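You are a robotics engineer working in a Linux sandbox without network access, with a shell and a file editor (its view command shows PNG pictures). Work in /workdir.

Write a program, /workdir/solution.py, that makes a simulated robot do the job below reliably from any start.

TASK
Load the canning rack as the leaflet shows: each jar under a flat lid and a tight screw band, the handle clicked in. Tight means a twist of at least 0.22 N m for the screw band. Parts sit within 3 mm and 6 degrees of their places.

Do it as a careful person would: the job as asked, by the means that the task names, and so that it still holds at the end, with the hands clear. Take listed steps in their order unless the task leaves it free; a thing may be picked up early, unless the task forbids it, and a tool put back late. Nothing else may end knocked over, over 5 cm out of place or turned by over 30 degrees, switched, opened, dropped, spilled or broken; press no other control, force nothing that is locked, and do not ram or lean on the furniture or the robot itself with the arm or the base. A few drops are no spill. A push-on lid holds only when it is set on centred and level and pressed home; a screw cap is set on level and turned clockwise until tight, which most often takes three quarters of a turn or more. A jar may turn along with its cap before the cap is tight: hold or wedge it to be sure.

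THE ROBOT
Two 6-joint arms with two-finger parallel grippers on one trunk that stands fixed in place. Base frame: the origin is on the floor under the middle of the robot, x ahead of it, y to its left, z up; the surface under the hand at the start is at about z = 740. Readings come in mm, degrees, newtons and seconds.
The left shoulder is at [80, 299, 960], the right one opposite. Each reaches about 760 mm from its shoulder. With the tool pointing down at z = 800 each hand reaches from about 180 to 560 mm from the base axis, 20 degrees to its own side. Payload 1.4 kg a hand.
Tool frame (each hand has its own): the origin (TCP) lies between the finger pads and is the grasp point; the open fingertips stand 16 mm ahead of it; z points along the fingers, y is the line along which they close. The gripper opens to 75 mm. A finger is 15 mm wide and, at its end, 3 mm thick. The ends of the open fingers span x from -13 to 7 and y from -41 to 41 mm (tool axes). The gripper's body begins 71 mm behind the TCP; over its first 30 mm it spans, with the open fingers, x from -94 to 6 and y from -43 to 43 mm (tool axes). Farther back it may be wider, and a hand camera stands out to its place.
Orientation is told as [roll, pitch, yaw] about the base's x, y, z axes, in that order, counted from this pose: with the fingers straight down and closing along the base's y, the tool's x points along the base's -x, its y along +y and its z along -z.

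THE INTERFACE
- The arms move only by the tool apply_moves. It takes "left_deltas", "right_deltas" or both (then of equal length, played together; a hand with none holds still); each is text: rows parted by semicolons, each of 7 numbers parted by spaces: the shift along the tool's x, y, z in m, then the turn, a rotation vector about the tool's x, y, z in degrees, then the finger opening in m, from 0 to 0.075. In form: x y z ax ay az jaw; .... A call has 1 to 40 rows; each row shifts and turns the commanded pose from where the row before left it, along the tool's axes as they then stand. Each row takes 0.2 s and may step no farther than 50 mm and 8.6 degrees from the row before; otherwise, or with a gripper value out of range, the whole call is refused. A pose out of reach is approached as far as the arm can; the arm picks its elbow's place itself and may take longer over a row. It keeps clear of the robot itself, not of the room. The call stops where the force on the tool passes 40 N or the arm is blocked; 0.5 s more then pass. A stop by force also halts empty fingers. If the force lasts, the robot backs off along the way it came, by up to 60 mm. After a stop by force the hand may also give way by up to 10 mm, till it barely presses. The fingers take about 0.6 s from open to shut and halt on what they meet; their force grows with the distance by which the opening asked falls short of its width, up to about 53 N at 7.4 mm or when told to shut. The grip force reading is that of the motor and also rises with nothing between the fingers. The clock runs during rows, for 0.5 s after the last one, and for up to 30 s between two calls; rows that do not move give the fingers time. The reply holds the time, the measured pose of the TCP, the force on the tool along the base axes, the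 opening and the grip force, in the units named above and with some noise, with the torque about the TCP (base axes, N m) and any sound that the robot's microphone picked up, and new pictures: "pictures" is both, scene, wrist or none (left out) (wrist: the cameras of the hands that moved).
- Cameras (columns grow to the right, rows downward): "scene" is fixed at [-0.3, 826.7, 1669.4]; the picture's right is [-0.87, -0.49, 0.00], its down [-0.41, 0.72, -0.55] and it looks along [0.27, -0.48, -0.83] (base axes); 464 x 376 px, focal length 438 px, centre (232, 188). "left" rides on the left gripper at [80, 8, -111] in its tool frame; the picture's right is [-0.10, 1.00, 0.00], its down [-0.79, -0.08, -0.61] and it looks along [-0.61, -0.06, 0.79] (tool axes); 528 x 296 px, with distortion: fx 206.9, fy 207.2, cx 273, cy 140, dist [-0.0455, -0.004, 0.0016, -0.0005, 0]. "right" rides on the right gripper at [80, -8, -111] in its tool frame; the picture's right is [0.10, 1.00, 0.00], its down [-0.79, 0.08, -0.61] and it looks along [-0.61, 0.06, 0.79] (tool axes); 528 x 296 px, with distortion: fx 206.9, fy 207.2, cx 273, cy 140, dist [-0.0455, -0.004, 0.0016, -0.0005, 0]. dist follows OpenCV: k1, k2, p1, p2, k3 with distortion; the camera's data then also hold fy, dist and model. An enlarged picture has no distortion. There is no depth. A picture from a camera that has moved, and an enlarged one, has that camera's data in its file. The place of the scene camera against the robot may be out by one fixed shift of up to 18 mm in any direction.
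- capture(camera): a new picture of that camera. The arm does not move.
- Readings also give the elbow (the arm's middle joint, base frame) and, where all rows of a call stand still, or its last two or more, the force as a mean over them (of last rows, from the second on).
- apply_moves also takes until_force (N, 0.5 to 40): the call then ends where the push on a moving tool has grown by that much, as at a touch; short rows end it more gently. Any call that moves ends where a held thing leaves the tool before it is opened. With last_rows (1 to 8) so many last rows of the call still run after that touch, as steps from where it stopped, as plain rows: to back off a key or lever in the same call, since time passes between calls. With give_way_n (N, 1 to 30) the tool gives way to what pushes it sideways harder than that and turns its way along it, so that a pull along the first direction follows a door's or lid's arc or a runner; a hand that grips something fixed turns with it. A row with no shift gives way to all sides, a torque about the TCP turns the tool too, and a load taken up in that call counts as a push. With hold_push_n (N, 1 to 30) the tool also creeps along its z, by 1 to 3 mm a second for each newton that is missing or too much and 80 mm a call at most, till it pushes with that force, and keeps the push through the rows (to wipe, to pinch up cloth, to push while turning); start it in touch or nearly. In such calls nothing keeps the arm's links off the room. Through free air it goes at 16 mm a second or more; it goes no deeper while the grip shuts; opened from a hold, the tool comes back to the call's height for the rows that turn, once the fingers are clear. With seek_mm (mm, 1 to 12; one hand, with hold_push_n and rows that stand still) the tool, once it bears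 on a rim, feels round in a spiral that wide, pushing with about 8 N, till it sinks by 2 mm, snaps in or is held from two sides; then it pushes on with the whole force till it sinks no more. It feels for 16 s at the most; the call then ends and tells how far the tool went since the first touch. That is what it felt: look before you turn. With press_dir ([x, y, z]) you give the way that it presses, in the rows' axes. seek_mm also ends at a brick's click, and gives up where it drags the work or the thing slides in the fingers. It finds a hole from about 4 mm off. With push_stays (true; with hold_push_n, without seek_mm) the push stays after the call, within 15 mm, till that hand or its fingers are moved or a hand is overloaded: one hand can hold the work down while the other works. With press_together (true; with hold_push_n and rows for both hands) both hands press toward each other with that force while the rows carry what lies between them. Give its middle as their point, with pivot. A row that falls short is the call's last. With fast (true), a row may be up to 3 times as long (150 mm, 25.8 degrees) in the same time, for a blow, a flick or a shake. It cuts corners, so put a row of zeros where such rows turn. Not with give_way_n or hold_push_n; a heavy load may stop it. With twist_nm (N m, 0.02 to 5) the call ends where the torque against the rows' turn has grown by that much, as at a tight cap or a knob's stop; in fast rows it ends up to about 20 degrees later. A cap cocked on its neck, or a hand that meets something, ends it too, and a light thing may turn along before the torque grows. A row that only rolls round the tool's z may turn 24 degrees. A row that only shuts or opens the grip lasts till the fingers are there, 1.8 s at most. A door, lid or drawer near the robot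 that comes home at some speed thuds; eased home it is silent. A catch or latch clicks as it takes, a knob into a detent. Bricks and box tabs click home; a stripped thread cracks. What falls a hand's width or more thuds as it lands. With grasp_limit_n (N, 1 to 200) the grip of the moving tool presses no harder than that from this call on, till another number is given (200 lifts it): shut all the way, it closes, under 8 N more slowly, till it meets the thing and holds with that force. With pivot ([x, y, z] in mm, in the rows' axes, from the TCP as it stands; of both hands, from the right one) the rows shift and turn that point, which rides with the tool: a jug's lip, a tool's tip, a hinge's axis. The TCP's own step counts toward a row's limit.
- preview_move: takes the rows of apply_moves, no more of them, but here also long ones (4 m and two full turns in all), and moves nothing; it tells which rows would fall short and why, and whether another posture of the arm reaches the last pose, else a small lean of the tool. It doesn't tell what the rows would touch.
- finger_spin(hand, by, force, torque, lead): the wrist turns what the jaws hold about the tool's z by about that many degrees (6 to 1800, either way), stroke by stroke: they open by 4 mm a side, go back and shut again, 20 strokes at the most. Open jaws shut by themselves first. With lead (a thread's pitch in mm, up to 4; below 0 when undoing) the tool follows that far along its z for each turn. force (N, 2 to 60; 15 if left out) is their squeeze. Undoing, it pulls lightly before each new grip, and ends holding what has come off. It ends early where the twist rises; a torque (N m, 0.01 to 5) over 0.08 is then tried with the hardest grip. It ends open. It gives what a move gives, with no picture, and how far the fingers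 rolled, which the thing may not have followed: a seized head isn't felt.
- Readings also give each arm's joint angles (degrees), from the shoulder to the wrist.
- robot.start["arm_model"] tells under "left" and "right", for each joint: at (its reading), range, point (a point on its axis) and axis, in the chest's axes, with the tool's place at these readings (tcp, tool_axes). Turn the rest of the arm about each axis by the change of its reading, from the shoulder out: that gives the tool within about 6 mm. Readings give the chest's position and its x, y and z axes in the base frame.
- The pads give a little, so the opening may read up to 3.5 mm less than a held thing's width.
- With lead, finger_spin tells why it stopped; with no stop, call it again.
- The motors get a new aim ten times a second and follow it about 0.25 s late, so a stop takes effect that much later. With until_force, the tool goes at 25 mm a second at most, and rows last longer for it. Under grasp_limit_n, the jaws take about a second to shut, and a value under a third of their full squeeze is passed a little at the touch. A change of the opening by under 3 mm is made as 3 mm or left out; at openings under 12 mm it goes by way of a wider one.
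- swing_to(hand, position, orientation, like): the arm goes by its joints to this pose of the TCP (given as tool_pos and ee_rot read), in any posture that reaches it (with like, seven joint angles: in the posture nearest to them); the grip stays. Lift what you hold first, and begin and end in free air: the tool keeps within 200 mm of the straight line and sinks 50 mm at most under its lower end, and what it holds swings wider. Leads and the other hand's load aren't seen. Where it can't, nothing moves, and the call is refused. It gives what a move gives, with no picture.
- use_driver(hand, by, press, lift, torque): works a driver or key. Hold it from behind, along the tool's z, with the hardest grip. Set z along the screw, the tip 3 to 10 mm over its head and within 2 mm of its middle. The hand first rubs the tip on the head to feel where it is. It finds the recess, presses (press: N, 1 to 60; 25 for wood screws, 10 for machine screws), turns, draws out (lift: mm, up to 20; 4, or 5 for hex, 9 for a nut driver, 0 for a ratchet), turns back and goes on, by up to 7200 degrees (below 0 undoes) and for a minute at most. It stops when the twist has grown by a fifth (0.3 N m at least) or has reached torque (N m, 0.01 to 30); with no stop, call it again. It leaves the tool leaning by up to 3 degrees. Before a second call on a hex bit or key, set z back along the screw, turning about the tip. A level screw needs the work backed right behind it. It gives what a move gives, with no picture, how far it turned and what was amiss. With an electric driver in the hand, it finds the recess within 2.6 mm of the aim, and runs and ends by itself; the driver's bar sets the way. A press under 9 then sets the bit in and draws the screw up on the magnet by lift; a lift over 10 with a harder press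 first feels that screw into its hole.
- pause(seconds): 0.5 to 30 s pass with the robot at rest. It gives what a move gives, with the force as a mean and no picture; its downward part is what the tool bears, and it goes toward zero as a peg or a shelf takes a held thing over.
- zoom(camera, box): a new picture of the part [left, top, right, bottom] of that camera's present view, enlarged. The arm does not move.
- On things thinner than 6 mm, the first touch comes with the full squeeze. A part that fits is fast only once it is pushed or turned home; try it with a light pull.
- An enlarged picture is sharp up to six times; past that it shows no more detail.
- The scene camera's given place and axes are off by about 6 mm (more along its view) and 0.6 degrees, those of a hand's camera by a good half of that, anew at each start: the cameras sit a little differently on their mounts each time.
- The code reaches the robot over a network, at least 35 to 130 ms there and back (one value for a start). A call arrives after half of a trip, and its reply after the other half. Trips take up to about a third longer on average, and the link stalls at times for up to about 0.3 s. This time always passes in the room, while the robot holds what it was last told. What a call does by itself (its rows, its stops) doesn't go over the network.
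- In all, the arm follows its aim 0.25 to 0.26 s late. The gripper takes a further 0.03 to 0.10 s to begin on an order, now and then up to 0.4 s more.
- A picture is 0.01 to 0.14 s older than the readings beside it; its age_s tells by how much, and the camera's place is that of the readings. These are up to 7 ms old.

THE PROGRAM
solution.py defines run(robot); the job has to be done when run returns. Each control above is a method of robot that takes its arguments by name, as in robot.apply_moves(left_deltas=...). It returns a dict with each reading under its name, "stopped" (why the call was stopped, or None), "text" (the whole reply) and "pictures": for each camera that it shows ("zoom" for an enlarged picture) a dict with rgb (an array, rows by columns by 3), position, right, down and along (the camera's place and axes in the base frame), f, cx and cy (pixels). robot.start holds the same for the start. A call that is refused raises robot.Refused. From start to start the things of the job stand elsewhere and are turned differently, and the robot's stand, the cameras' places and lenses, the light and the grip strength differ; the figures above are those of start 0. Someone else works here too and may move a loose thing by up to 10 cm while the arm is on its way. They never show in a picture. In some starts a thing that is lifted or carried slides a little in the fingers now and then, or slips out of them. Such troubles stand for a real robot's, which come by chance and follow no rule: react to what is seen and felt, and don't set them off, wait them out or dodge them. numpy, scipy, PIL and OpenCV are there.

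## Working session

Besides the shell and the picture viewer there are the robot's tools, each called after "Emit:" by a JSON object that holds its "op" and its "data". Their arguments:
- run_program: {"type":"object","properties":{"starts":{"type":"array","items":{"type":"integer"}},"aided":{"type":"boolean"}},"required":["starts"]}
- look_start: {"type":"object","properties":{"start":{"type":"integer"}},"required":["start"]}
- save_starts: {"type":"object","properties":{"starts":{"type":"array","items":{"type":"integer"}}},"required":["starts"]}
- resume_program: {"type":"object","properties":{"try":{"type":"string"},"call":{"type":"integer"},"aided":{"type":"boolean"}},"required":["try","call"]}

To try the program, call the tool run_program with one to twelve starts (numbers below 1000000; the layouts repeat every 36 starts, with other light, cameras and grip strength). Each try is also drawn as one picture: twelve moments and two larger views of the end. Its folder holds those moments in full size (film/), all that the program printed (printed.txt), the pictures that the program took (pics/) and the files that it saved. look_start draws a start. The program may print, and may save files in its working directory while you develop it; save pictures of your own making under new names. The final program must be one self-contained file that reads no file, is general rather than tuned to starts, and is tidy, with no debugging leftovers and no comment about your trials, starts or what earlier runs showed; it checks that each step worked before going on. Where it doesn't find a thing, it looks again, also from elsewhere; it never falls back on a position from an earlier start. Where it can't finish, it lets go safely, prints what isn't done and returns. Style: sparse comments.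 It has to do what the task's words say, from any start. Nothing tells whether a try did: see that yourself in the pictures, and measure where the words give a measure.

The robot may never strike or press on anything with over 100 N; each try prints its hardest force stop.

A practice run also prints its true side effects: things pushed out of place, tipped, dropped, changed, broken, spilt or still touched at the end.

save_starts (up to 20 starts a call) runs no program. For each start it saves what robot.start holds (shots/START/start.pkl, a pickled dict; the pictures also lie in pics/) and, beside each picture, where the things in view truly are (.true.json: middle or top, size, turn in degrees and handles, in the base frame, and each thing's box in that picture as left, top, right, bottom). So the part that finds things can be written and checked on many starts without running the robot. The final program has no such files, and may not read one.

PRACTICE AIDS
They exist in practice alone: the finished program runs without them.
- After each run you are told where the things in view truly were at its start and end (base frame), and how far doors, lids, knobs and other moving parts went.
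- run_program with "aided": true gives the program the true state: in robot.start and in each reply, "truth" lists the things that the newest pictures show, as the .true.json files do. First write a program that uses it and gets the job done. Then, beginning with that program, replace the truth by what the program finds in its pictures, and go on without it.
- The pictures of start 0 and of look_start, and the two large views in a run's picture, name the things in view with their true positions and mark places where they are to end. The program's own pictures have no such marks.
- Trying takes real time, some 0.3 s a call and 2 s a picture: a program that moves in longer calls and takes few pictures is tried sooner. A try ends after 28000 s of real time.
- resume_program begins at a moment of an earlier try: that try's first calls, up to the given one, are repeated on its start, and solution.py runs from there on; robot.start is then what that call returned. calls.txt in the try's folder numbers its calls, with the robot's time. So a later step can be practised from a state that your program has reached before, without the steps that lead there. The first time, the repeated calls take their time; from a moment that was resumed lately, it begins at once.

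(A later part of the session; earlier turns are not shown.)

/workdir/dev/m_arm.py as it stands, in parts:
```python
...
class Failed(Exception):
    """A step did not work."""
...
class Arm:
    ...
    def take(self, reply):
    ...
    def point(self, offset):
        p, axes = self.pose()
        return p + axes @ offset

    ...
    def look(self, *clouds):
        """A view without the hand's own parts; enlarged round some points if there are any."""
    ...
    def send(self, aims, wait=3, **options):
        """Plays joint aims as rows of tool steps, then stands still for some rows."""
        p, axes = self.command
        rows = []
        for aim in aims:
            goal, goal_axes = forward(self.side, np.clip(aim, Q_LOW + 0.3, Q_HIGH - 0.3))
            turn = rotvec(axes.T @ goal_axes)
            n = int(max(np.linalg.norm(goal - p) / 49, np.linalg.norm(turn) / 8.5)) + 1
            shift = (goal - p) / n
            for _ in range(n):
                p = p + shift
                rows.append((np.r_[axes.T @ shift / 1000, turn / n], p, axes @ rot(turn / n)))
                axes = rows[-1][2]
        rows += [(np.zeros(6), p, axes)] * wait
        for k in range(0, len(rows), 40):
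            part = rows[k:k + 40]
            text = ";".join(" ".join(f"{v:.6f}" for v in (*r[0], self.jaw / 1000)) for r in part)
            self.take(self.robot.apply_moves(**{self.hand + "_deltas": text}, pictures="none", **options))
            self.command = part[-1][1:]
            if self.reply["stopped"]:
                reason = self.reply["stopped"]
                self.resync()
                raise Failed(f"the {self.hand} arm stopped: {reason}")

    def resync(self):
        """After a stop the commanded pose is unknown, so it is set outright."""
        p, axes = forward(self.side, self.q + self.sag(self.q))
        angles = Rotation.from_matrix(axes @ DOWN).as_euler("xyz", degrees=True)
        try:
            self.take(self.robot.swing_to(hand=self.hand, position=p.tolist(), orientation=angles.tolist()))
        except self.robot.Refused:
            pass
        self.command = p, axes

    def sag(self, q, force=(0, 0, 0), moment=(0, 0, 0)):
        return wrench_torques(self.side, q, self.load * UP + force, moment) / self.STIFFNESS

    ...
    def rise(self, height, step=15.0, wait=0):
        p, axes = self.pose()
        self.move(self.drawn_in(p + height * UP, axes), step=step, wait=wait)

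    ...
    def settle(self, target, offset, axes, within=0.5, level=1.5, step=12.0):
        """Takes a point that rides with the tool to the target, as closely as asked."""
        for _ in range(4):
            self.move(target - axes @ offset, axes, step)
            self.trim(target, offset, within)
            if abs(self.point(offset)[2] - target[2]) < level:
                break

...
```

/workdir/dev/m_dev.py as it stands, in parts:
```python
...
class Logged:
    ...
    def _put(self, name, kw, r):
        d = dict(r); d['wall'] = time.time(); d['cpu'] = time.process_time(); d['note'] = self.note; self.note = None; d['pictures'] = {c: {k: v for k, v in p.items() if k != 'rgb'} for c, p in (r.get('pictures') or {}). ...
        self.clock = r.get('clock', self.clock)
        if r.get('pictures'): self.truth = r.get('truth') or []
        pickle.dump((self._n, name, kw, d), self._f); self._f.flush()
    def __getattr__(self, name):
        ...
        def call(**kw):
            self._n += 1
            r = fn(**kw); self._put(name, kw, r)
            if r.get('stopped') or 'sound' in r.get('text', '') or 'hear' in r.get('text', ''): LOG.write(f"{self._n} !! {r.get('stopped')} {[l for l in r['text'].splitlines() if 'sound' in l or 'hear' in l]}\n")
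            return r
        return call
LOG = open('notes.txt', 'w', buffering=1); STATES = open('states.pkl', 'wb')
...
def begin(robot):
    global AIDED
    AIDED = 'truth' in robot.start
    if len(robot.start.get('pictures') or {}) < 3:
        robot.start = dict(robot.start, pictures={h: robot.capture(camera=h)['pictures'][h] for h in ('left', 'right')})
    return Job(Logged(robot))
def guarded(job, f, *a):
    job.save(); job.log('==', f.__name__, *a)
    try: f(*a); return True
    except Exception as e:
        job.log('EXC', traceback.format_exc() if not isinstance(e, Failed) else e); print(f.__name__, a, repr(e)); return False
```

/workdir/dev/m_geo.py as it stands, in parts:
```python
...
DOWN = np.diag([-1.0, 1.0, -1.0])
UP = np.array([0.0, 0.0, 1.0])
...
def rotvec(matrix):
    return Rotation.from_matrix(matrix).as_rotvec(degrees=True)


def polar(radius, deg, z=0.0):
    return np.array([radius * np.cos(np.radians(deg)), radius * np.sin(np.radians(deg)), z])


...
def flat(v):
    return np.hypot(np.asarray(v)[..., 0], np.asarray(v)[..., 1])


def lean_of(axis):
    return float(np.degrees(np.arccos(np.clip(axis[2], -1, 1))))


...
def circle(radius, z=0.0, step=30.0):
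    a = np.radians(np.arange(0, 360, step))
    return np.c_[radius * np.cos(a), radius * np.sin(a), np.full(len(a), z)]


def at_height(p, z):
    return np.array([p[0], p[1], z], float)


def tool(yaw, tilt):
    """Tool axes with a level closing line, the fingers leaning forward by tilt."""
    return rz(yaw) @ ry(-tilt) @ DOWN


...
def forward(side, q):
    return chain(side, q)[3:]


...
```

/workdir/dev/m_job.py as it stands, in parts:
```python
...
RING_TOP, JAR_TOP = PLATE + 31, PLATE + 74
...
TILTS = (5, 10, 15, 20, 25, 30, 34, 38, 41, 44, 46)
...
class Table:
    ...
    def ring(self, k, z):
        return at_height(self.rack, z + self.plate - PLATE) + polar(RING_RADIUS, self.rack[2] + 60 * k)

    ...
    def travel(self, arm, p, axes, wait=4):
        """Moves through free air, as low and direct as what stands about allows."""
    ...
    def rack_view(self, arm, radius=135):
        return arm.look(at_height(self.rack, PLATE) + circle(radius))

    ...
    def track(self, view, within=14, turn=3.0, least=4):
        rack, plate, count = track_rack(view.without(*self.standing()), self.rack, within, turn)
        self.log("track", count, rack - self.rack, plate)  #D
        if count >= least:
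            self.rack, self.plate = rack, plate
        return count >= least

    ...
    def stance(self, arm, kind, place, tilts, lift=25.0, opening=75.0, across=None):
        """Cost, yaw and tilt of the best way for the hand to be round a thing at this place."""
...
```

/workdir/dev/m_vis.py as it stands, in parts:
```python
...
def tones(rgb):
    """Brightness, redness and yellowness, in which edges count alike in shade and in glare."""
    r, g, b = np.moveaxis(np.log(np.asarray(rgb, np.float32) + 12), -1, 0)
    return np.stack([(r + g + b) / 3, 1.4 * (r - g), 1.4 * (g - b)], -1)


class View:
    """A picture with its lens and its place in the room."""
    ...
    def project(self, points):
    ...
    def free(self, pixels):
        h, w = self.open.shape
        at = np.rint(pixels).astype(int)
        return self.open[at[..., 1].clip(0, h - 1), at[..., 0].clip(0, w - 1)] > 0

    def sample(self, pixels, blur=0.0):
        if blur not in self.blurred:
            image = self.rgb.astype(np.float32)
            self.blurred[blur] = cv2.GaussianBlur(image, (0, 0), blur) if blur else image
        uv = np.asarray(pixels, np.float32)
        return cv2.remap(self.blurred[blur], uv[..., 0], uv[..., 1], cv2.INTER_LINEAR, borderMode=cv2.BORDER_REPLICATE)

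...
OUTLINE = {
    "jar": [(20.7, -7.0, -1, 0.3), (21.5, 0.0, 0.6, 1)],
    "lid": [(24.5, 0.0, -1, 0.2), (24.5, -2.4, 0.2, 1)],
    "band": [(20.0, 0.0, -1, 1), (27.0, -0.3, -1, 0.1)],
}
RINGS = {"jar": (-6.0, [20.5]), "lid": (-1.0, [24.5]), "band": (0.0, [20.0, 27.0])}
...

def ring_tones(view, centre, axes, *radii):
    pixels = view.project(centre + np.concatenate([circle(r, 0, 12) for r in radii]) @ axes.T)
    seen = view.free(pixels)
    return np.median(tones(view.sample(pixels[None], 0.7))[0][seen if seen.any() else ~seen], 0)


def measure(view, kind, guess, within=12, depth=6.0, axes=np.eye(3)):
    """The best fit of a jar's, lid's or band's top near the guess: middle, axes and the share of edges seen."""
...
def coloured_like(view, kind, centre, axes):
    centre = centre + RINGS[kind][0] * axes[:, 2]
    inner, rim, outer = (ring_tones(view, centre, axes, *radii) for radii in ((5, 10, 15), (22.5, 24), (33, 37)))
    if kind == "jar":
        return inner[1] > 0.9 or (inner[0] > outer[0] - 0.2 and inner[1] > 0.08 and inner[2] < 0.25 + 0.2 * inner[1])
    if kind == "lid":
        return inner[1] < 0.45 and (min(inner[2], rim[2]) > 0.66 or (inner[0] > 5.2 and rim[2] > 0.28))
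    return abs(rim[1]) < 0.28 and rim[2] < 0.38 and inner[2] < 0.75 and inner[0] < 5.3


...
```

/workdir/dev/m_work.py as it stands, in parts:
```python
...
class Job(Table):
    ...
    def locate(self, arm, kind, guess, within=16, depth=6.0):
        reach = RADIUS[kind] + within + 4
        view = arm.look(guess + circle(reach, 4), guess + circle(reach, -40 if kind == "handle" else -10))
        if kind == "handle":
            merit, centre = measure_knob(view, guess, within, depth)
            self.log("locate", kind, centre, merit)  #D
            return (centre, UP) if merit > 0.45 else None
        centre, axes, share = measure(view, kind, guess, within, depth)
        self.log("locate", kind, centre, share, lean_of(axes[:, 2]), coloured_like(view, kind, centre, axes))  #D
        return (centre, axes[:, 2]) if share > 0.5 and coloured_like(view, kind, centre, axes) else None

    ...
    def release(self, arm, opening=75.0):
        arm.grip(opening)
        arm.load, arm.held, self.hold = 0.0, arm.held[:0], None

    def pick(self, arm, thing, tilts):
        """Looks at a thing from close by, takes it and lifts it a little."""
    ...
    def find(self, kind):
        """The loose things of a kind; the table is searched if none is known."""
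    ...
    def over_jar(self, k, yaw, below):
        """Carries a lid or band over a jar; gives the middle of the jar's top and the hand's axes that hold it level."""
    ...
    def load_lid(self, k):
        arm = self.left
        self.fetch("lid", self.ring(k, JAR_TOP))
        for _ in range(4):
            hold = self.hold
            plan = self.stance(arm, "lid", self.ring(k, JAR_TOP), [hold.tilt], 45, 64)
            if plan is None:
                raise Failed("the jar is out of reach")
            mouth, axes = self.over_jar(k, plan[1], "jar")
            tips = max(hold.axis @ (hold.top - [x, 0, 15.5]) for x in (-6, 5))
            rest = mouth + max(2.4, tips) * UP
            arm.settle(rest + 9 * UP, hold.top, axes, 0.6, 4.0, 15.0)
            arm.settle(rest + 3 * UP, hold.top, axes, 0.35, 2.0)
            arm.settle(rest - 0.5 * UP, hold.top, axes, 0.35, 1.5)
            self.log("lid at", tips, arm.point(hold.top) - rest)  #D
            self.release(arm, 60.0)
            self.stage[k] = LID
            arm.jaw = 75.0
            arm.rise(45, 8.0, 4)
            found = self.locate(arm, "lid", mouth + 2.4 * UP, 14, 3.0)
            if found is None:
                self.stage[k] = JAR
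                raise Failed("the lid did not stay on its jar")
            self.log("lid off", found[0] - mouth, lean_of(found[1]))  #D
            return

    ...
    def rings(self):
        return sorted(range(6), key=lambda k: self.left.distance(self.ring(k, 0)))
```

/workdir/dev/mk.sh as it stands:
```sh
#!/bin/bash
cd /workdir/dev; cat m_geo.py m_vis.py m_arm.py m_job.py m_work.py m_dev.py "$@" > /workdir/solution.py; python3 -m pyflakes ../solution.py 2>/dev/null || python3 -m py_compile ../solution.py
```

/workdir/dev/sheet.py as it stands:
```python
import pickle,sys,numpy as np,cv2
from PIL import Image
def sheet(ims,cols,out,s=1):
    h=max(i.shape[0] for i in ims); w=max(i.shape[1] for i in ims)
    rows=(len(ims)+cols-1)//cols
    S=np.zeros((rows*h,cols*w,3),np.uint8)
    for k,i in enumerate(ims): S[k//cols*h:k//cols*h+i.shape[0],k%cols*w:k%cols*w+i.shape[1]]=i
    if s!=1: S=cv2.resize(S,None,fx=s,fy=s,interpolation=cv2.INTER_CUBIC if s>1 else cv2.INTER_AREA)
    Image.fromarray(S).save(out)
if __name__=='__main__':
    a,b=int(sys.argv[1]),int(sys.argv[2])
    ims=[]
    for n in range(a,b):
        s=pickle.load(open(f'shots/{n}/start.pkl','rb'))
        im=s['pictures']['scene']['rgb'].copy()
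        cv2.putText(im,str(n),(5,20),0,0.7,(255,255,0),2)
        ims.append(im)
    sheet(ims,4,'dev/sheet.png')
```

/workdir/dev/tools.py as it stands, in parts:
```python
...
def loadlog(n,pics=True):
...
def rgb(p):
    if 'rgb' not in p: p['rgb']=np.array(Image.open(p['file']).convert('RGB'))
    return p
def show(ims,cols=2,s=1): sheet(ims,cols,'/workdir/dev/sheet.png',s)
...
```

```bash
cd /workdir/dev; cat > e3.py <<'EOF'
from tools import *
exec(open('m_geo.py').read()); exec(open('m_vis.py').read())
def view_of(L,n):
    r=L[n][3]; p=rgb(list(r['pictures'].values())[0]); return View(p,*r['note']['camera'])
Ls={s:loadlog((17,s)) for s in (0,6,10)}
study={0:[(78,80,82,84,92),(295,499,824)],6:[(92,94,96,98,106),(300,394,824)],10:[(80,82,84,86,92),(282,399,824)]}
rack=[(6,139,(413.8,237.1)),(6,189,(413.8,237.1)),(6,174,(398.7,152.5)),(6,249,(398.7,152.5)),(10,122,(369,171.8)),(10,164,(369,171.8))]
if __name__=='__main__':
  for r,d,r2,z2 in ((20.7,7,21.5,0),(20.3,8.2,21.2,0),(20.3,9,21.,0),(20.0,7,20.8,0),(20.5,10,21.,0)):
    OUTLINE['jar']=[(r,-d,-1,.3),(r2,z2,.6,1)]; RINGS['jar']=(-d+1,[r])
    print(r,d,r2)
    for s,(ns,g) in study.items():
        out=[]
        for n in ns:
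            c,a,sh=measure(view_of(Ls[s],n),'jar',np.array(g,float),10,20.); out.append(np.r_[c-g,sh*10].round(1))
        print('  ',s,*out)
    print('  ',*[np.r_[(f:=measure(view_of(Ls[s],n),'jar',np.r_[g,820.],10,20.))[0]-np.r_[g,820],f[2]*10].round(1) for s,n,g in rack])
EOF
python3 e3.py; cat > e4.py <<'EOF'
from e3 import *
ims=[]
for s,n,k,g in ((0,80,'jar',(295,499,824)),(6,106,'jar',(300,394,824)),(6,249,'jar',(398.7,152.5,820)),(10,190,'lid',(351.4,-21.5,771.2)),(10,188,'lid',(351.4,-21.5,771.2)),(10,84,'jar',(282,399,824))):
    v=view_of(Ls[s],n); c,a,sh=measure(v,k,np.array(g,float),10,20.)
    im=cv2.resize(np.clip(v.rgb*1.5,0,255).astype(np.uint8),None,fx=1.2,fy=1.2)
    for r,z,_,_ in OUTLINE[k]:
        for p in v.project(c+circle(r,z,12)): cv2.circle(im,tuple(np.rint((p+.5)*1.2-.5).astype(int)),1,(0,255,255) if z else (0,255,0),-1)
    ims.append(im); print(s,n,[ring_tones(v,c+RINGS[k][0]*UP,a,*r) for r in ((5,10,15),(22.5,24),(33,37))])
show(ims,3,.85)
EOF
python3 e4.py
```

```text
20.7 7 21.5
   0 [ 2.9 -1.5 -3.7  8.5] [-1.1  0.2 -2.4  9.6] [ 2.5 -3.6 -3.7  7.8] [ 3.6 -0.8 -2.5  8.4] [ 1.7  0.1 -3.7  8.8]
   6 [ 2.4  1.2 -3.5  8.2] [-0.2  3.1 -2.9  9.8] [ 2.1 -3.  -5.8  7.6] [ 4.3  0.7 -4.   7.5] [ 2.1  1.6 -4.6  8.8]
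   10 [ 2.4  0.7 -4.3  8.4] [-0.3  2.5 -4.5  9.5] [ 1.8 -2.4 -4.7  7.7] [ 3.  -0.3 -4.   8.2] [ 1.9  1.7 -5.2  9.1]
   [-2.2  1.  -3.5  8.4] [-3.1  0.1 -5.2  8.7] [ 0.8 -0.3 -3.6  8.7] [-0.1 -0.5 -4.   8.1] [ 0.1  1.2 -4.   8.8] [-1.4  0.4 -5.3  9.4]
20.3 8.2 21.2
   0 [ 0.4 -3.   2.3  9.4] [-0.  -2.5  3.2  9.8] [ 0.1 -1.5  2.3  9.3] [-1.9 -4.9  3.8  8.8] [-0.3 -1.3  1.4  9.8]
   6 [-1.   0.4  2.6  8.7] [-0.2  0.   2.7  9.5] [0.3 0.2 0.4 8.1] [-2.9 -1.5  2.2  8.1] [-0.7  1.   0.7  9.6]
   10 [-0.4 -0.3  1.3  8.9] [-0.  -0.4  1.1  9.4] [-0.1  0.2  1.2  8.5] [-2.7 -2.3  1.6  7.7] [-0.5  0.9 -0.1  9.5]
   [-6.2  2.2  2.8  9.3] [-5.7  0.9  0.7  8.7] [-2.8  1.7  2.6  9.5] [-2.5  1.   2.1  9.3] [-3.5  2.9  2.1  9.4] [-3.6  1.5  0.5 10. ]
20.3 9 21.0
   0 [-0.5 -3.6  4.6  9.4] [ 0.3 -3.4  5.3  9.3] [-1.1 -0.4  5.   9. ] [-5.1 -7.2  7.3  7.3] [-1.1 -1.8  3.3  9.8]
   6 [-2.3  0.1  5.   8.5] [-0.2 -1.2  5.   8.8] [-0.6  2.1  3.9  9.1] [-6.5 -2.4  5.3  6.5] [-1.7  0.7  2.8  9.5]
   10 [-1.6 -0.6  3.7  8.2] [ 0.  -1.4  3.2  9.4] [-0.9  1.2  3.5  9.3] [-6.2 -3.3  4.9  5.7] [-1.3  0.6  1.8  9.4]
   [-7.7  2.6  5.2  8.6] [-7.   1.2  3.5  9. ] [-4.2  2.5  5.   8.9] [-3.6  1.6  4.7  9.4] [-5.   3.6  4.7  9.2] [-4.4  2.   2.7 10. ]
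20.0 7 20.8
   0 [ 0.2 -3.2  2.1  8.9] [ 0.1 -2.9  3.   9.8] [-0.1 -1.4  1.8  7.9] [-0.6 -3.9  1.8  8.4] [-0.5 -1.4  1.1  9. ]
   6 [-1.1  0.3  2.   8.3] [-0.2 -0.5  2.7  9.8] [ 0.2  0.3 -0.1  7.8] [-1.2 -0.9  0.2  7.7] [-0.9  0.9  0.4  9.2]
   10 [-0.7 -0.4  1.1  8.9] [ 0.  -0.8  1.   9.4] [-0.4  0.5  1.   7.8] [-2.  -2.1  0.3  8.9] [-0.8  0.8 -0.4  9.2]
   [-6.1  2.1  1.8  8.6] [-6.1  1.1  0.7  8.8] [-2.7  1.7  1.7  8.9] [-2.7  1.2  1.9  8.2] [-3.4  2.8  1.3  8.9] [-4.   1.7  0.6  9.6]
20.5 10 21.0
   0 [-1.  -3.8  5.9  8.2] [ 0.6 -4.1  7.   7.1] [-1.6  0.1  6.7  8. ] [-7.9 -9.5 10.7  6.7] [-1.3 -1.9  4.4  8.9]
   6 [-3.2 -0.2  6.7  7.2] [-0.2 -2.2  7.1  6.2] [-1.   2.9  5.7  8.2] [-13.8  -5.5  11.5   6.2] [-2.2  0.6  4.2  8. ]
   10 [-2.3 -0.8  5.2  7.4] [ 0.1 -2.   4.7  7.3] [-1.4  1.8  5.1  8.3] [-11.9  -6.3  10.4   5.8] [-1.9  0.4  3.3  7.5]
   [-8.9  3.   7.3  6.7] [-7.6  1.3  5.   8.2] [-5.2  3.1  7.   7. ] [-4.   1.8  5.9  8.7] [-5.9  4.   6.5  7.6] [-4.7  2.1  3.6  9.8]
0 80 [array([3.48, 2.16, 0.25], dtype=float32), array([4.12, 0.51, 0.35], dtype=float32), array([4.19, 0.45, 0.6 ], dtype=float32)]
6 106 [array([3.1 , 2.02, 0.09], dtype=float32), array([4.13, 0.41, 0.36], dtype=float32), array([4.14, 0.42, 0.48], dtype=float32)]
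6 249 [array([3.34, 2.08, 0.2 ], dtype=float32), array([4.41, 0.14, 0.15], dtype=float32), array([5.03, 0.08, 0.13], dtype=float32)]
10 190 [array([3.57, 0.47, 1.03], dtype=float32), array([3.57, 0.5 , 1.07], dtype=float32), array([4.35, 0.4 , 0.54], dtype=float32)]
10 188 [array([3.69, 0.42, 1.01], dtype=float32), array([3.7 , 0.43, 1.04], dtype=float32), array([4.11, 0.43, 0.56], dtype=float32)]
10 84 [array([4.2 , 0.61, 0.11], dtype=float32), array([4.3 , 0.27, 0.23], dtype=float32), array([4.6 , 0.32, 0.35], dtype=float32)]
```

View /workdir/dev/sheet.png

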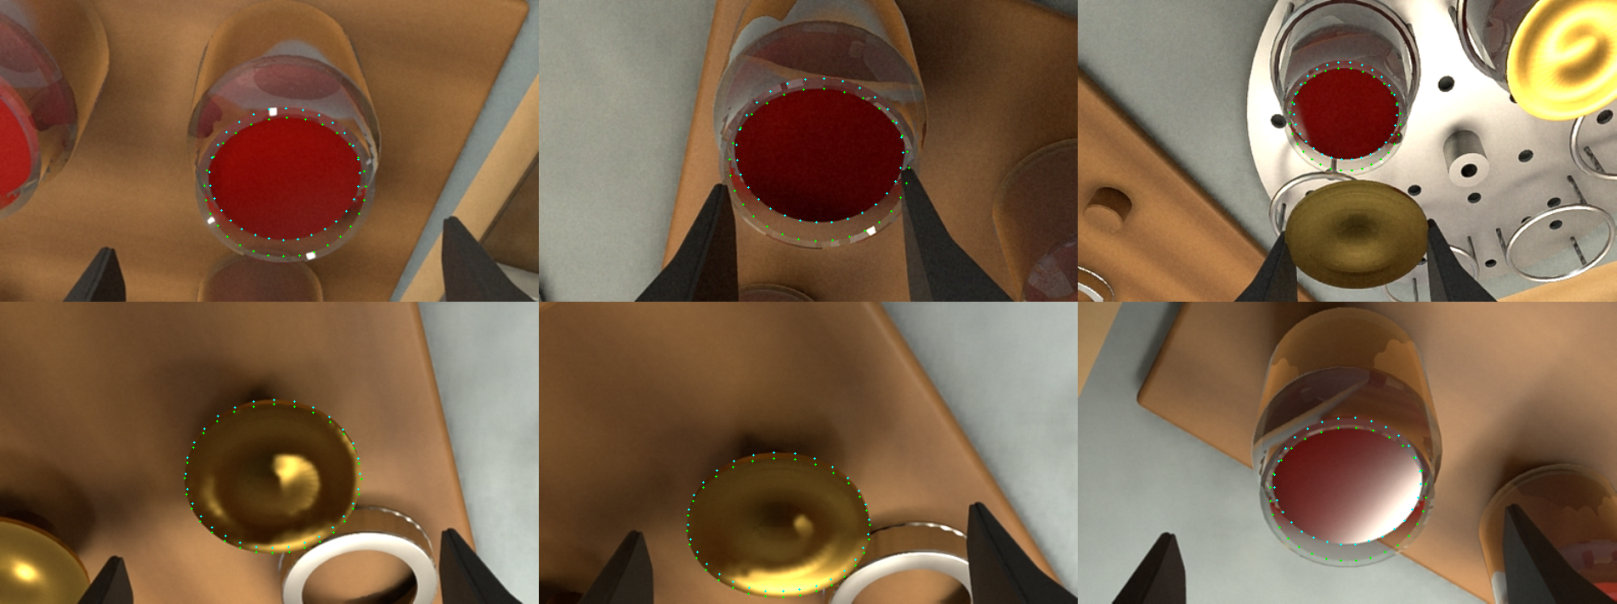

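```bash
cd /workdir/dev; cat > e5.py <<'EOF'
from e3 import *
V={(s,n):view_of(Ls[s],n) for s,(ns,g) in study.items() for n in ns}; V.update({(s,n):view_of(Ls[s],n) for s,n,g in rack})
for r,d,r2 in itertools.product((20.3,20.5),(7.5,8.,8.5),(21.2,21.5,21.8)):
    OUTLINE['jar']=[(r,-d,-1,.3),(r2,0,.6,1)]; RINGS['jar']=(-d+1,[r])
    sh=[];z=[];sp=[]
    for s,(ns,g) in study.items():
        F=[measure(V[s,n],'jar',np.array(g,float),10,20.) for n in ns]; C=np.array([f[0] for f in F]); sh+=[f[2] for f in F]; z+=list(C[:,2]-824); sp.append(C.std(0))
    R=np.array([measure(V[s,n],'jar',np.r_[g,820.],10,20.)[0]-np.r_[g,820] for s,n,g in rack[2:]])
    print(r,d,r2,'share %.3f z %.1f'%(np.mean(sh),np.mean(z)),np.mean(sp,0),R.mean(0))
EOF
python3 e5.py
```

```text
20.3 7.5 21.2 share 0.888 z 0.0 [0.5  0.86 0.76] [-2.23  1.32 -0.06]
20.3 7.5 21.5 share 0.816 z -1.0 [0.62 1.08 0.85] [-1.43  0.88 -1.25]
20.3 7.5 21.8 share 0.761 z -2.0 [0.89 1.46 0.94] [-0.64  0.45 -2.41]
20.3 8.0 21.2 share 0.906 z 1.3 [0.8  0.99 0.78] [-2.84  1.66  1.3 ]
20.3 8.0 21.5 share 0.861 z 0.4 [0.76 1.01 0.91] [-2.07  1.23  0.16]
20.3 8.0 21.8 share 0.791 z -0.6 [0.85 1.24 1.06] [-1.27  0.79 -1.02]
20.3 8.5 21.2 share 0.894 z 2.5 [1.23 1.22 0.84] [-3.39  1.96  2.57]
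20.3 8.5 21.5 share 0.867 z 1.7 [1.07 1.1  0.94] [-2.7   1.57  1.56]
20.3 8.5 21.8 share 0.821 z 0.8 [1.05 1.15 1.1 ] [-1.94  1.15  0.42]
20.5 7.5 21.2 share 0.916 z -0.8 [0.47 0.92 0.7 ] [-1.88  1.13 -0.88]
20.5 7.5 21.5 share 0.863 z -1.8 [0.73 1.22 0.82] [-1.08  0.69 -2.05]
20.5 7.5 21.8 share 0.789 z -2.8 [1.06 1.65 0.94] [-0.29  0.25 -3.24]
20.5 8.0 21.2 share 0.919 z 0.4 [0.63 0.94 0.76] [-2.45  1.44  0.41]
20.5 8.0 21.5 share 0.891 z -0.5 [0.65 1.07 0.88] [-1.71  1.03 -0.66]
20.5 8.0 21.8 share 0.837 z -1.4 [0.83 1.37 1.04] [-0.92  0.6  -1.84]
20.5 8.5 21.2 share 0.890 z 1.6 [1.07 1.11 0.88] [-2.96  1.71  1.59]
20.5 8.5 21.5 share 0.891 z 0.8 [0.87 1.07 0.92] [-2.3   1.35  0.67]
20.5 8.5 21.8 share 0.857 z -0.0 [0.91 1.22 1.08] [-1.57  0.95 -0.41]
```

```bash
cd /workdir/dev; sed -i 's/itertools.product((20.3,20.5),(7.5,8.,8.5),(21.2,21.5,21.8))/[(r,d,r+e) for r in (20.6,20.8,21.) for d in (7.,7.5,8.) for e in (0,.3)]/' e5.py; python3 e5.py
cat > e6.py <<'EOF'
from e3 import *
S={'lid':{0:[(45,47,49,51,57),(268,80,772)],6:[(45,47,49,51,61),(318,-20,772)],10:[(45,47,49,51,58),(268,-20,772)]},'band':{0:[(61,63,65,67,74),(436,80,764)],10:[(62,64,66,68,76),(410,-12,764)]}}
for kind,opts in (('lid',[[(r,0,-1,.2),(r,-h,.2,1)] for r in (24.2,24.35,24.5) for h in (1.6,2.,2.4,3.)]),('band',[[(a,0,-1,1),(b,-h,-1,.1)] for a,b in ((20,27),(19.85,26.8),(19.7,27),(20,26.7),(19.7,26.6)) for h in (0.3,1.)])):
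  for o in opts:
    OUTLINE[kind]=o; sh=[];z=[];sp=[];le=[]
    for s,(ns,g) in S[kind].items():
        F=[measure(view_of(Ls[s],n),kind,np.array(g,float),10,20.) for n in ns]; C=np.array([f[0] for f in F]); sh+=[f[2] for f in F]; z+=list(C[:,2]-g[2]); sp.append(C.std(0)); le+=[lean_of(f[1][:,2]) for f in F]
    print(o,'share %.3f z %.1f lean %.2f'%(np.mean(sh),np.mean(z),np.mean(le)),np.mean(sp,0))
EOF
python3 e6.py
```

```text
20.6 7.0 20.6 share 0.935 z -0.8 [0.32 0.67 0.57] [-2.64  1.54 -0.46]
20.6 7.0 20.900000000000002 share 0.929 z -1.6 [0.55 0.82 0.59] [-1.92  1.16 -1.45]
20.6 7.5 20.6 share 0.915 z 0.5 [0.49 0.88 0.61] [-3.12  1.81  0.7 ]
20.6 7.5 20.900000000000002 share 0.934 z -0.4 [0.37 0.82 0.62] [-2.44  1.43 -0.26]
20.6 8.0 20.6 share 0.870 z 1.8 [1.07 1.22 0.76] [-3.63  2.09  1.87]
20.6 8.0 20.900000000000002 share 0.911 z 0.8 [0.72 0.96 0.74] [-2.92  1.69  0.88]
20.8 7.0 20.8 share 0.934 z -2.2 [0.71 0.89 0.52] [-1.77  1.06 -2.03]
20.8 7.0 21.1 share 0.928 z -3.1 [1.01 1.23 0.57] [-1.05  0.68 -3.02]
20.8 7.5 20.8 share 0.922 z -1.0 [0.39 0.81 0.6 ] [-2.26  1.33 -0.87]
20.8 7.5 21.1 share 0.934 z -1.9 [0.6  1.04 0.64] [-1.57  0.96 -1.83]
20.8 8.0 20.8 share 0.858 z 0.4 [0.69 1.51 0.92] [-2.76  1.61  0.3 ]
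20.8 8.0 21.1 share 0.916 z -0.7 [0.55 0.97 0.77] [-2.06  1.22 -0.68]
21.0 7.0 21.0 share 0.933 z -3.7 [1.17 1.34 0.53] [-0.91  0.59 -3.59]
21.0 7.0 21.3 share 0.926 z -4.5 [1.51 1.75 0.61] [-0.19  0.2  -4.6 ]
21.0 7.5 21.0 share 0.927 z -2.5 [0.72 1.1  0.65] [-1.4   0.86 -2.44]
21.0 7.5 21.3 share 0.937 z -3.3 [1.04 1.48 0.7 ] [-0.71  0.48 -3.4 ]
21.0 8.0 21.0 share 0.871 z -0.8 [0.59 1.24 1.46] [-1.9   1.13 -1.27]
21.0 8.0 21.3 share 0.916 z -2.1 [0.75 1.26 0.85] [-1.2   0.74 -2.26]
[(24.2, 0, -1, 0.2), (24.2, -1.6, 0.2, 1)] share 0.937 z 1.2 lean 1.23 [0.72 0.49 0.53]
[(24.2, 0, -1, 0.2), (24.2, -2.0, 0.2, 1)] share 0.926 z 1.2 lean 1.18 [0.71 0.58 0.5 ]
[(24.2, 0, -1, 0.2), (24.2, -2.4, 0.2, 1)] share 0.936 z 1.1 lean 0.95 [0.69 0.69 0.5 ]
[(24.2, 0, -1, 0.2), (24.2, -3.0, 0.2, 1)] share 0.932 z 1.0 lean 1.16 [0.71 0.88 0.51]
[(24.35, 0, -1, 0.2), (24.35, -1.6, 0.2, 1)] share 0.930 z 0.3 lean 1.23 [0.83 0.73 0.5 ]
[(24.35, 0, -1, 0.2), (24.35, -2.0, 0.2, 1)] share 0.935 z 0.3 lean 1.07 [0.81 0.82 0.46]
[(24.35, 0, -1, 0.2), (24.35, -2.4, 0.2, 1)] share 0.936 z 0.3 lean 0.96 [0.84 0.93 0.46]
[(24.35, 0, -1, 0.2), (24.35, -3.0, 0.2, 1)] share 0.933 z 0.2 lean 1.19 [0.91 1.12 0.42]
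[(24.5, 0, -1, 0.2), (24.5, -1.6, 0.2, 1)] share 0.929 z -0.5 lean 1.28 [0.99 0.99 0.48]
[(24.5, 0, -1, 0.2), (24.5, -2.0, 0.2, 1)] share 0.935 z -0.5 lean 1.07 [1.02 1.09 0.43]
[(24.5, 0, -1, 0.2), (24.5, -2.4, 0.2, 1)] share 0.934 z -0.6 lean 0.97 [1.08 1.2  0.43]
[(24.5, 0, -1, 0.2), (24.5, -3.0, 0.2, 1)] share 0.933 z -0.6 lean 1.18 [1.18 1.39 0.33]
[(20, 0, -1, 1), (27, -0.3, -1, 0.1)] share 0.934 z -1.2 lean 0.53 [0.81 1.01 0.5 ]
[(20, 0, -1, 1), (27, -1.0, -1, 0.1)] share 0.863 z -1.3 lean 1.34 [0.97 1.   0.93]
[(19.85, 0, -1, 1), (26.8, -0.3, -1, 0.1)] share 0.934 z -0.2 lean 0.53 [0.86 0.69 0.46]
[(19.85, 0, -1, 1), (26.8, -1.0, -1, 0.1)] share 0.871 z -0.4 lean 1.29 [0.97 0.67 0.85]
[(19.7, 0, -1, 1), (27, -0.3, -1, 0.1)] share 0.857 z 0.7 lean 0.31 [0.96 0.4  0.47]
[(19.7, 0, -1, 1), (27, -1.0, -1, 0.1)] share 0.914 z 0.6 lean 0.88 [0.96 0.49 0.43]
[(20, 0, -1, 1), (26.7, -0.3, -1, 0.1)] share 0.920 z -1.2 lean 0.83 [0.85 0.94 0.68]
[(20, 0, -1, 1), (26.7, -1.0, -1, 0.1)] share 0.796 z -1.1 lean 1.57 [0.94 0.91 0.88]
[(19.7, 0, -1, 1), (26.6, -0.3, -1, 0.1)] share 0.932 z 0.8 lean 0.53 [1.03 0.47 0.46]
[(19.7, 0, -1, 1), (26.6, -1.0, -1, 0.1)] share 0.862 z 0.6 lean 1.38 [1.13 0.44 0.86]
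```

```bash
cd /workdir/dev; cat > e7.py <<'EOF'
from e3 import *
OUTLINE.update(jar=[(20.6,-7,-1,.3),(20.6,0,.6,1)],lid=[(24.35,0,-1,.2),(24.35,-2.4,.2,1)])
for s,n,k,g in ((6,139,'jar',(411,238)),(6,189,'jar',(411,238)),(6,238,'lid',(413,237)),(6,174,'jar',(399,152)),(6,249,'jar',(399,152)),(6,270,'lid',(399,152)),(10,122,'jar',(369,172)),(10,164,'jar',(369,172)),(10,186,'lid',(369,172)),(10,148,'jar',(401,251))):
    T=Ls[s][n][3]['truth']; near=[(t['name'][-3:],t['centre']) for t in T if flat(np.array(t['centre'][:2])-g)<15 or 'rack' in t['name']]
    print(s,n,k,measure(view_of(Ls[s],n),k,np.r_[g,821.],10,20.)[0],near)
EOF
python3 e7.py
```

```text
6 139 jar [408.46 239.   820.2 ] [('ack', [476.0, 185.0, 759.0]), ('jar', [407.0, 239.0, 784.0])]
6 189 jar [408.1  237.92 818.95] [('ack', [476.0, 185.0, 759.0]), ('jar', [407.0, 239.0, 784.0])]
6 238 lid [413.02 237.29 821.99] [('ack', [476.0, 185.0, 759.0]), ('lid', [411.0, 237.0, 821.0]), ('jar', [411.0, 237.0, 784.0])]
6 174 jar [396.7  153.79 820.  ] [('ack', [476.0, 185.0, 759.0]), ('jar', [396.0, 155.0, 784.0])]
6 249 jar [396.35 153.4  820.12] [('ack', [476.0, 185.0, 759.0]), ('jar', [396.0, 155.0, 784.0]), ('lid', [413.0, 150.0, 865.0])]
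6 270 lid [398.08 152.85 822.03] [('ack', [476.0, 185.0, 759.0]), ('jar', [396.0, 155.0, 784.0]), ('lid', [396.0, 154.0, 821.0])]
10 122 jar [366.28 174.33 819.62] [('ack', [452.0, 184.0, 759.0]), ('jar', [367.0, 175.0, 784.0])]
10 164 jar [365.53 173.25 818.42] [('ack', [452.0, 184.0, 759.0]), ('lid', [383.0, 170.0, 871.0]), ('jar', [367.0, 175.0, 784.0])]
10 186 lid [368.29 172.11 821.94] [('ack', [452.0, 184.0, 759.0]), ('lid', [368.0, 173.0, 821.0]), ('jar', [368.0, 174.0, 784.0])]
10 148 jar [398.43 251.98 819.68] [('ack', [452.0, 184.0, 759.0]), ('jar', [399.0, 252.0, 784.0])]
```

```bash
cd /workdir/dev; cp m_work.py old/m_work_017.py; cp m_job.py old/m_job_017.py
python3 - <<'EOF'
import re
s=open('m_vis.py').read()
s=s.replace('''"jar": [(20.7, -7.0, -1, 0.3), (21.5, 0.0, 0.6, 1)],
    "lid": [(24.5, 0.0, -1, 0.2), (24.5, -2.4, 0.2, 1)],
    "band": [(20.0, 0.0, -1, 1), (27.0, -0.3, -1, 0.1)],''','''"jar": [(20.8, -7.5, -1, 0.3), (20.9, 0.0, 0.6, 1)],
    "lid": [(24.35, 0.0, -1, 0.2), (24.35, -2.4, 0.2, 1)],
    "band": [(19.85, 0.0, -1, 1), (26.8, -0.3, -1, 0.1)],''')
s=s.replace('''def ring_tones(view, centre, axes, *radii):
    pixels = view.project(centre + np.concatenate([circle(r, 0, 12) for r in radii]) @ axes.T)
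    seen = view.free(pixels)
    return np.median(tones(view.sample(pixels[None], 0.7))[0][seen if seen.any() else ~seen], 0)''','''def ring_tones(view, centre, axes, *radii, rank=50):
    pixels = view.project(centre + np.concatenate([circle(r, 0, 12) for r in radii]) @ axes.T)
    seen = view.free(pixels)
    return np.percentile(tones(view.sample(pixels[None], 0.7))[0][seen if seen.any() else ~seen], rank, 0)''')
s=s.replace('''        return inner[1] > 0.9 or (inner[0] > outer[0] - 0.2 and inner[1] > 0.08 and inner[2] < 0.25 + 0.2 * inner[1])
    if kind == "lid":
        return inner[1] < 0.45 and (min(inner[2], rim[2]) > 0.66 or (inner[0] > 5.2 and rim[2] > 0.28))''','''        glaring = inner[0] > outer[0] - 0.2 and inner[1] > 0.08
        red = ring_tones(view, centre, axes, 10, 16, rank=85)[1] > 0.8
        return inner[1] > 0.9 or ((glaring or red) and inner[2] < 0.25 + 0.2 * inner[1])
    if kind == "lid":
        glaring = inner[0] > 5.2 and rim[2] > 0.28 and inner[1] < 0.45
        return glaring or (min(inner[2], rim[2]) > 0.66 and inner[1] < 0.62 * inner[2])''')
open('m_vis.py','w').write(s)
s=open('m_arm.py').read()
s=s.replace('''            self.take(self.robot.apply_moves(**{self.hand + "_deltas": text}, pictures="none", **options))
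            self.command = part[-1][1:]
            if self.reply["stopped"]:
                reason = self.reply["stopped"]
                self.resync()
                raise Failed(f"the {self.hand} arm stopped: {reason}")

    def resync(self):
        """After a stop the commanded pose is unknown, so it is set outright."""
        p, axes = forward(self.side, self.q + self.sag(self.q))
        angles = Rotation.from_matrix(axes @ DOWN).as_euler("xyz", degrees=True)
        try:
            self.take(self.robot.swing_to(hand=self.hand, position=p.tolist(), orientation=angles.tolist()))
        except self.robot.Refused:
            pass
        self.command = p, axes
''','''            reply = self.robot.apply_moves(**{self.hand + "_deltas": text}, pictures="none", **options)
            self.take(reply)
            self.command = part[-1][1:]
            if reply["stopped"] or "out of reach" in reply["text"]:
                self.resync()
                if reply["stopped"] or k + 40 < len(rows):
                    raise Failed(f"the {self.hand} arm stopped: {reply['stopped'] or 'out of reach'}")

    def resync(self):
        """After a move that was cut short the commanded pose is unknown, so it is set outright."""
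        self.command = p, axes = forward(self.side, self.q + self.sag(self.q))
        angles = Rotation.from_matrix(axes @ DOWN).as_euler("xyz", degrees=True)
        try:
            self.take(self.robot.swing_to(hand=self.hand, position=p.tolist(), orientation=angles.tolist(),
                                          like=self.reply[self.hand + "_joint angles"]))
        except self.robot.Refused:
            pass
''')
open('m_arm.py','w').write(s)
s=open('m_dev.py').read()
s=s.replace('''            r = fn(**kw); self._put(name, kw, r)
            if r.get('stopped') or 'sound' in r.get('text', '') or 'hear' in r.get('text', ''): LOG.write(f"{self._n} !! {r.get('stopped')} {[l for l in r['text'].splitlines() if 'sound' in l or 'hear' in l]}\\n")
''','''            try: r = fn(**kw)
            except self.Refused as e:
                LOG.write(f"{self._n} !! refused {name} {e}\\n"); self._put(name, kw, dict(text=str(e))); raise
            self._put(name, kw, r)
            extra = [l for l in r.get('text', '').splitlines() if not l.startswith(('left_', 'right_', 'clock', 'chest', 'left joints', 'right joints'))]
            if name not in ('zoom', 'capture', 'preview_move') and (r.get('stopped') or extra): LOG.write(f"{self._n} !! {name} {r.get('stopped')} {extra}\\n")
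''')
s=s.replace("job.log('==', f.__name__, *a)","job.log('==', f.__name__, *[x for x in a if isinstance(x, (int, str))])")
open('m_dev.py','w').write(s)
EOF
cat > t2.py <<'EOF'
def bodymap(job):
    arm = job.left
    for heading in (-45, 0, 45):
        for z in (780, 850, 940):
            for tilt, turn in ((-20,0),(-10,0),(0,0),(10,0),(25,0),(45,0),(5,45),(5,-45),(5,90),(5,-90),(25,60),(25,-60)):
                if heading and (z != 850 or tilt in (-20, 25)): continue
                p, a = arm.command; rows = []
                for d in range(380, 100, -8):
                    P, A = at_height(arm.base, z) + polar(d, heading), tool(heading + turn, tilt)
                    rows.append(' '.join(f'{v:.6f}' for v in (*(a.T @ (P - p) / 1000), *rotvec(a.T @ A), 0.075))); p, a = P, A
                arm.robot.note = (heading, z, tilt, turn)
                arm.robot.preview_move(left_deltas=';'.join(rows))
def handle(job):
    arm = job.left
    thing = max(job.find('handle'), key=lambda t: t.merit)
    socket = at_height(job.rack, 772)
    tilts = [t for t in TILTS if job.stance(arm, 'handle', socket + 175 * UP, [t], 10, 40)]
    job.pick(arm, thing, tilts); hold = job.hold
    arm.rise(10, wait=4)
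    rod = lambda: arm.point(hold.top) + np.r_[circle(25, 0), circle(25, -185)]
    arm.look(rod()); arm.look(arm.point(hold.top) + np.r_[circle(20, -135), circle(20, -180)])
    axes = tool(arm.heading(socket), hold.tilt)
    job.travel(arm, socket + 200 * UP - axes @ hold.top, axes)
    job.track(job.rack_view(arm)); socket = at_height(job.rack, 772)
    tip = hold.top - 160 * hold.axis
    arm.settle(socket + 18 * UP, tip, axes, 0.5, 3.0)
    arm.look(socket + np.r_[circle(25, 0), circle(25, 45)]); arm.look(rod())
    job.log('over socket', arm.point(tip) - socket)
    down = (-UP @ arm.command[1]).tolist()
    r = arm.robot.apply_moves(left_deltas=';'.join(['0 0 0 0 0 0 0'] * 10), hold_push_n=5, press_dir=down, pictures='none'); arm.take(r)
    job.log('touch', arm.point(tip) - socket, r['left_force']); arm.look(socket + np.r_[circle(25, 0), circle(25, 45)])
    r = arm.robot.apply_moves(left_deltas=';'.join(['0 0 0 0 0 0 0'] * 10), hold_push_n=25, seek_mm=6, press_dir=down, pictures='none'); arm.take(r)
    job.log('seek', arm.point(tip) - socket, r['left_force']); arm.look(socket + np.r_[circle(25, 0), circle(25, 45)])
    r = arm.robot.apply_moves(left_deltas=';'.join(['0 0 0 0 0 0 0'] * 15), hold_push_n=30, press_dir=down, pictures='none'); arm.take(r)
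    job.log('push', arm.point(tip) - socket, r['left_force']); arm.look(rod())
    arm.resync(); job.log('resync', arm.point(tip) - socket, arm.reply['left_force'])
    top = arm.point(hold.top); job.release(arm); arm.rise(55, wait=4)
    job.locate(arm, 'handle', top, 10, 10.0); job.track(job.rack_view(arm))
def run(robot):
    job = begin(robot)
    job.left.resync(); job.right.resync()
    if abs(robot.start['left_tool_pos'][0] - 304.4) < 1: bodymap(job)
    if not guarded(job, job.prepare): return
    job.log('things',[(t.kind,t.place,t.merit) for t in job.things])
    k = job.rings()[2]
    guarded(job, job.load_jar, k) and guarded(job, job.load_lid, k) and guarded(job, job.load_band, k)
    if job.hold or job.left.width < 74: job.release(job.left); job.left.rise(50)
    guarded(job, handle, job)
    job.save(); job.log('end')
EOF
python3 - <<'EOF'
s=open('/workdir/dev/m_work.py').read()
s=s.replace('''        return (centre, axes[:, 2]) if share > 0.5 and coloured_like(view, kind, centre, axes) else None''','''        return (centre, axes[:, 2]) if share > (0.5 if coloured_like(view, kind, centre, axes) else 0.85) else None''')
s=s.replace('''            mouth, axes = self.over_jar(k, plan[1], "jar")
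''','''            mouth, axes = self.over_jar(k, plan[1], "jar")
            mouth[2] = self.ring(k, JAR_TOP)[2]
''')
open('/workdir/dev/m_work.py','w').write(s)
EOF
./mk.sh t2.py
```

```text
(no output)
```

Emit:
{"op": "run_program", "data": {"starts": [2,6,7], "aided": true}}

```text
start 2: the program ran to its end; ended at 303 s after 212 calls; force stops 0; side effects: none; picture: runs/018_start2/film.png
truly, at the start (base frame, mm): canning rack middle [579.0, 256.0, 759.0], turned 96.0 degrees; filled jelly jar middle [380.0, 559.0, 787.0], turned -67.0 degrees; flat jar lid middle [368.0, 30.0, 770.0], turned 180.0 degrees; filled jelly jar middle [509.0, 549.0, 787.0], turned -74.0 degrees; flat jar lid middle [368.0, -60.0, 770.0], turned 180.0 degrees; filled jelly jar middle [383.0, 461.0, 787.0], turned -80.0 degrees; flat jar lid middle [368.0, -150.0, 770.0], turned 180.0 degrees; filled jelly jar middle [559.0, 662.0, 787.0], turned -119.0 degrees; flat jar lid middle [452.0, 30.0, 770.0], turned 180.0 degrees; filled jelly jar middle [454.0, 639.0, 787.0], turned 2.0 degrees; flat jar lid middle [452.0, -60.0, 770.0], turned 180.0 degrees; filled jelly jar middle [520.0, 446.0, 787.0], turned -121.0 degrees; flat jar lid middle [452.0, -150.0, 770.0], turned 180.0 degrees; screw band middle [412.0, 36.0, 757.0], turned 41.0 degrees; screw band middle [516.0, -29.0, 757.0], turned -95.0 degrees; screw band middle [407.0, -143.0, 757.0], turned 140.0 degrees
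truly, at the end (base frame, mm): canning rack middle [579.0, 256.0, 759.0], turned 96.0 degrees; filled jelly jar middle [380.0, 559.0, 787.0], turned -67.0 degrees; flat jar lid middle [569.0, 342.0, 821.0], turned 89.0 degrees; filled jelly jar middle [509.0, 549.0, 787.0], turned -74.0 degrees; flat jar lid middle [368.0, -60.0, 770.0], turned 180.0 degrees; filled jelly jar middle [569.0, 342.0, 784.0], turned -120.0 degrees; flat jar lid middle [368.0, -150.0, 770.0], turned 180.0 degrees; filled jelly jar middle [559.0, 662.0, 787.0], turned -119.0 degrees; flat jar lid middle [480.0, 8.0, 752.0], turned 177.0 degrees; filled jelly jar middle [454.0, 639.0, 787.0], turned 2.0 degrees; flat jar lid middle [452.0, -60.0, 770.0], turned 180.0 degrees; filled jelly jar middle [520.0, 446.0, 787.0], turned -121.0 degrees; flat jar lid middle [452.0, -150.0, 770.0], turned 180.0 degrees; screw band middle [569.0, 342.0, 823.0], turned -2.0 degrees; screw band middle [516.0, -29.0, 757.0], turned -95.0 degrees; screw band middle [407.0, -143.0, 757.0], turned 140.0 degrees
load_band (1,) Failed('the band did not stay on its jar')

start 6: the program ran to its end; ended at 528 s after 378 calls; force stops 0; side effects: none; picture: runs/018_start6/film.png
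truly, at the start (base frame, mm): canning rack middle [476.0, 185.0, 759.0], turned -98.0 degrees; filled jelly jar middle [298.0, 604.0, 787.0], turned -38.0 degrees; flat jar lid middle [318.0, -20.0, 770.0], turned 180.0 degrees; filled jelly jar middle [331.0, 497.0, 787.0], turned -132.0 degrees; flat jar lid middle [318.0, -110.0, 770.0], turned 180.0 degrees; filled jelly jar middle [300.0, 394.0, 787.0], turned 84.0 degrees; flat jar lid middle [318.0, -200.0, 770.0], turned 180.0 degrees; filled jelly jar middle [471.0, 621.0, 787.0], turned -55.0 degrees; flat jar lid middle [402.0, -20.0, 770.0], turned 180.0 degrees; filled jelly jar middle [431.0, 493.0, 787.0], turned 18.0 degrees; flat jar lid middle [402.0, -110.0, 770.0], turned 180.0 degrees; filled jelly jar middle [427.0, 403.0, 787.0], turned 68.0 degrees; flat jar lid middle [402.0, -200.0, 770.0], turned 180.0 degrees; screw band middle [550.0, -11.0, 757.0], turned 14.0 degrees; screw band middle [443.0, -114.0, 757.0], turned -59.0 degrees; screw band middle [486.0, -200.0, 757.0], turned 180.0 degrees
truly, at the end (base frame, mm): canning rack middle [476.0, 185.0, 759.0], turned -98.0 degrees; filled jelly jar middle [298.0, 604.0, 787.0], turned -38.0 degrees; flat jar lid middle [488.0, 271.0, 821.0], turned -105.0 degrees; filled jelly jar middle [331.0, 497.0, 787.0], turned -132.0 degrees; flat jar lid middle [318.0, -110.0, 770.0], turned 180.0 degrees; filled jelly jar middle [488.0, 271.0, 784.0], turned 113.0 degrees; flat jar lid middle [318.0, -200.0, 770.0], turned 180.0 degrees; filled jelly jar middle [471.0, 621.0, 787.0], turned -55.0 degrees; flat jar lid middle [402.0, -20.0, 770.0], turned 180.0 degrees; filled jelly jar middle [431.0, 493.0, 787.0], turned 18.0 degrees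; flat jar lid middle [399.0, -109.0, 770.0], turned 176.0 degrees; filled jelly jar middle [427.0, 403.0, 787.0], turned 68.0 degrees; flat jar lid middle [402.0, -200.0, 770.0], turned 180.0 degrees; screw band middle [550.0, -11.0, 757.0], turned 14.0 degrees; screw band middle [488.0, 271.0, 818.0], turned 0.0 degrees; screw band middle [486.0, -200.0, 757.0], turned 180.0 degrees
load_band (1,) Failed('the band does not go down its thread')

start 7: the program ran to its end; ended at 231 s after 163 calls; force stops 0; side effects: none; picture: runs/018_start7/film.png
truly, at the start (base frame, mm): canning rack middle [531.0, 248.0, 759.0], turned 7.0 degrees; filled jelly jar middle [340.0, 646.0, 787.0], turned 35.0 degrees; flat jar lid middle [368.0, 30.0, 770.0], turned 180.0 degrees; filled jelly jar middle [354.0, 547.0, 787.0], turned 80.0 degrees; flat jar lid middle [368.0, -60.0, 770.0], turned 180.0 degrees; filled jelly jar middle [578.0, 674.0, 787.0], turned -116.0 degrees; flat jar lid middle [368.0, -150.0, 770.0], turned 180.0 degrees; filled jelly jar middle [440.0, 683.0, 787.0], turned -59.0 degrees; flat jar lid middle [452.0, 30.0, 770.0], turned 180.0 degrees; filled jelly jar middle [394.0, 451.0, 787.0], turned -154.0 degrees; flat jar lid middle [452.0, -60.0, 770.0], turned 180.0 degrees; filled jelly jar middle [484.0, 537.0, 787.0], turned -119.0 degrees; flat jar lid middle [452.0, -150.0, 770.0], turned 180.0 degrees; screw band middle [546.0, 13.0, 757.0], turned 80.0 degrees; screw band middle [551.0, -107.0, 757.0], turned 7.0 degrees; screw band middle [458.0, -98.0, 757.0], turned 31.0 degrees
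truly, at the end (base frame, mm): canning rack middle [531.0, 248.0, 759.0], turned 7.0 degrees; filled jelly jar middle [340.0, 646.0, 787.0], turned 35.0 degrees; flat jar lid middle [498.0, 172.0, 821.0], turned -155.0 degrees; filled jelly jar middle [354.0, 547.0, 787.0], turned 80.0 degrees; flat jar lid middle [368.0, -60.0, 770.0], turned 180.0 degrees; filled jelly jar middle [578.0, 674.0, 787.0], turned -116.0 degrees; flat jar lid middle [368.0, -150.0, 770.0], turned 180.0 degrees; filled jelly jar middle [440.0, 683.0, 787.0], turned -59.0 degrees; flat jar lid middle [452.0, 30.0, 770.0], turned 180.0 degrees; filled jelly jar middle [498.0, 172.0, 784.0], turned 165.0 degrees; flat jar lid middle [452.0, -60.0, 770.0], turned 180.0 degrees; filled jelly jar middle [484.0, 537.0, 787.0], turned -119.0 degrees; flat jar lid middle [452.0, -150.0, 770.0], turned 180.0 degrees; screw band middle [546.0, 13.0, 757.0], turned 80.0 degrees; screw band middle [551.0, -107.0, 757.0], turned 7.0 degrees; screw band middle [458.0, -98.0, 757.0], turned 31.0 degrees
load_band (4,) Failed('the band is not where it was')
```

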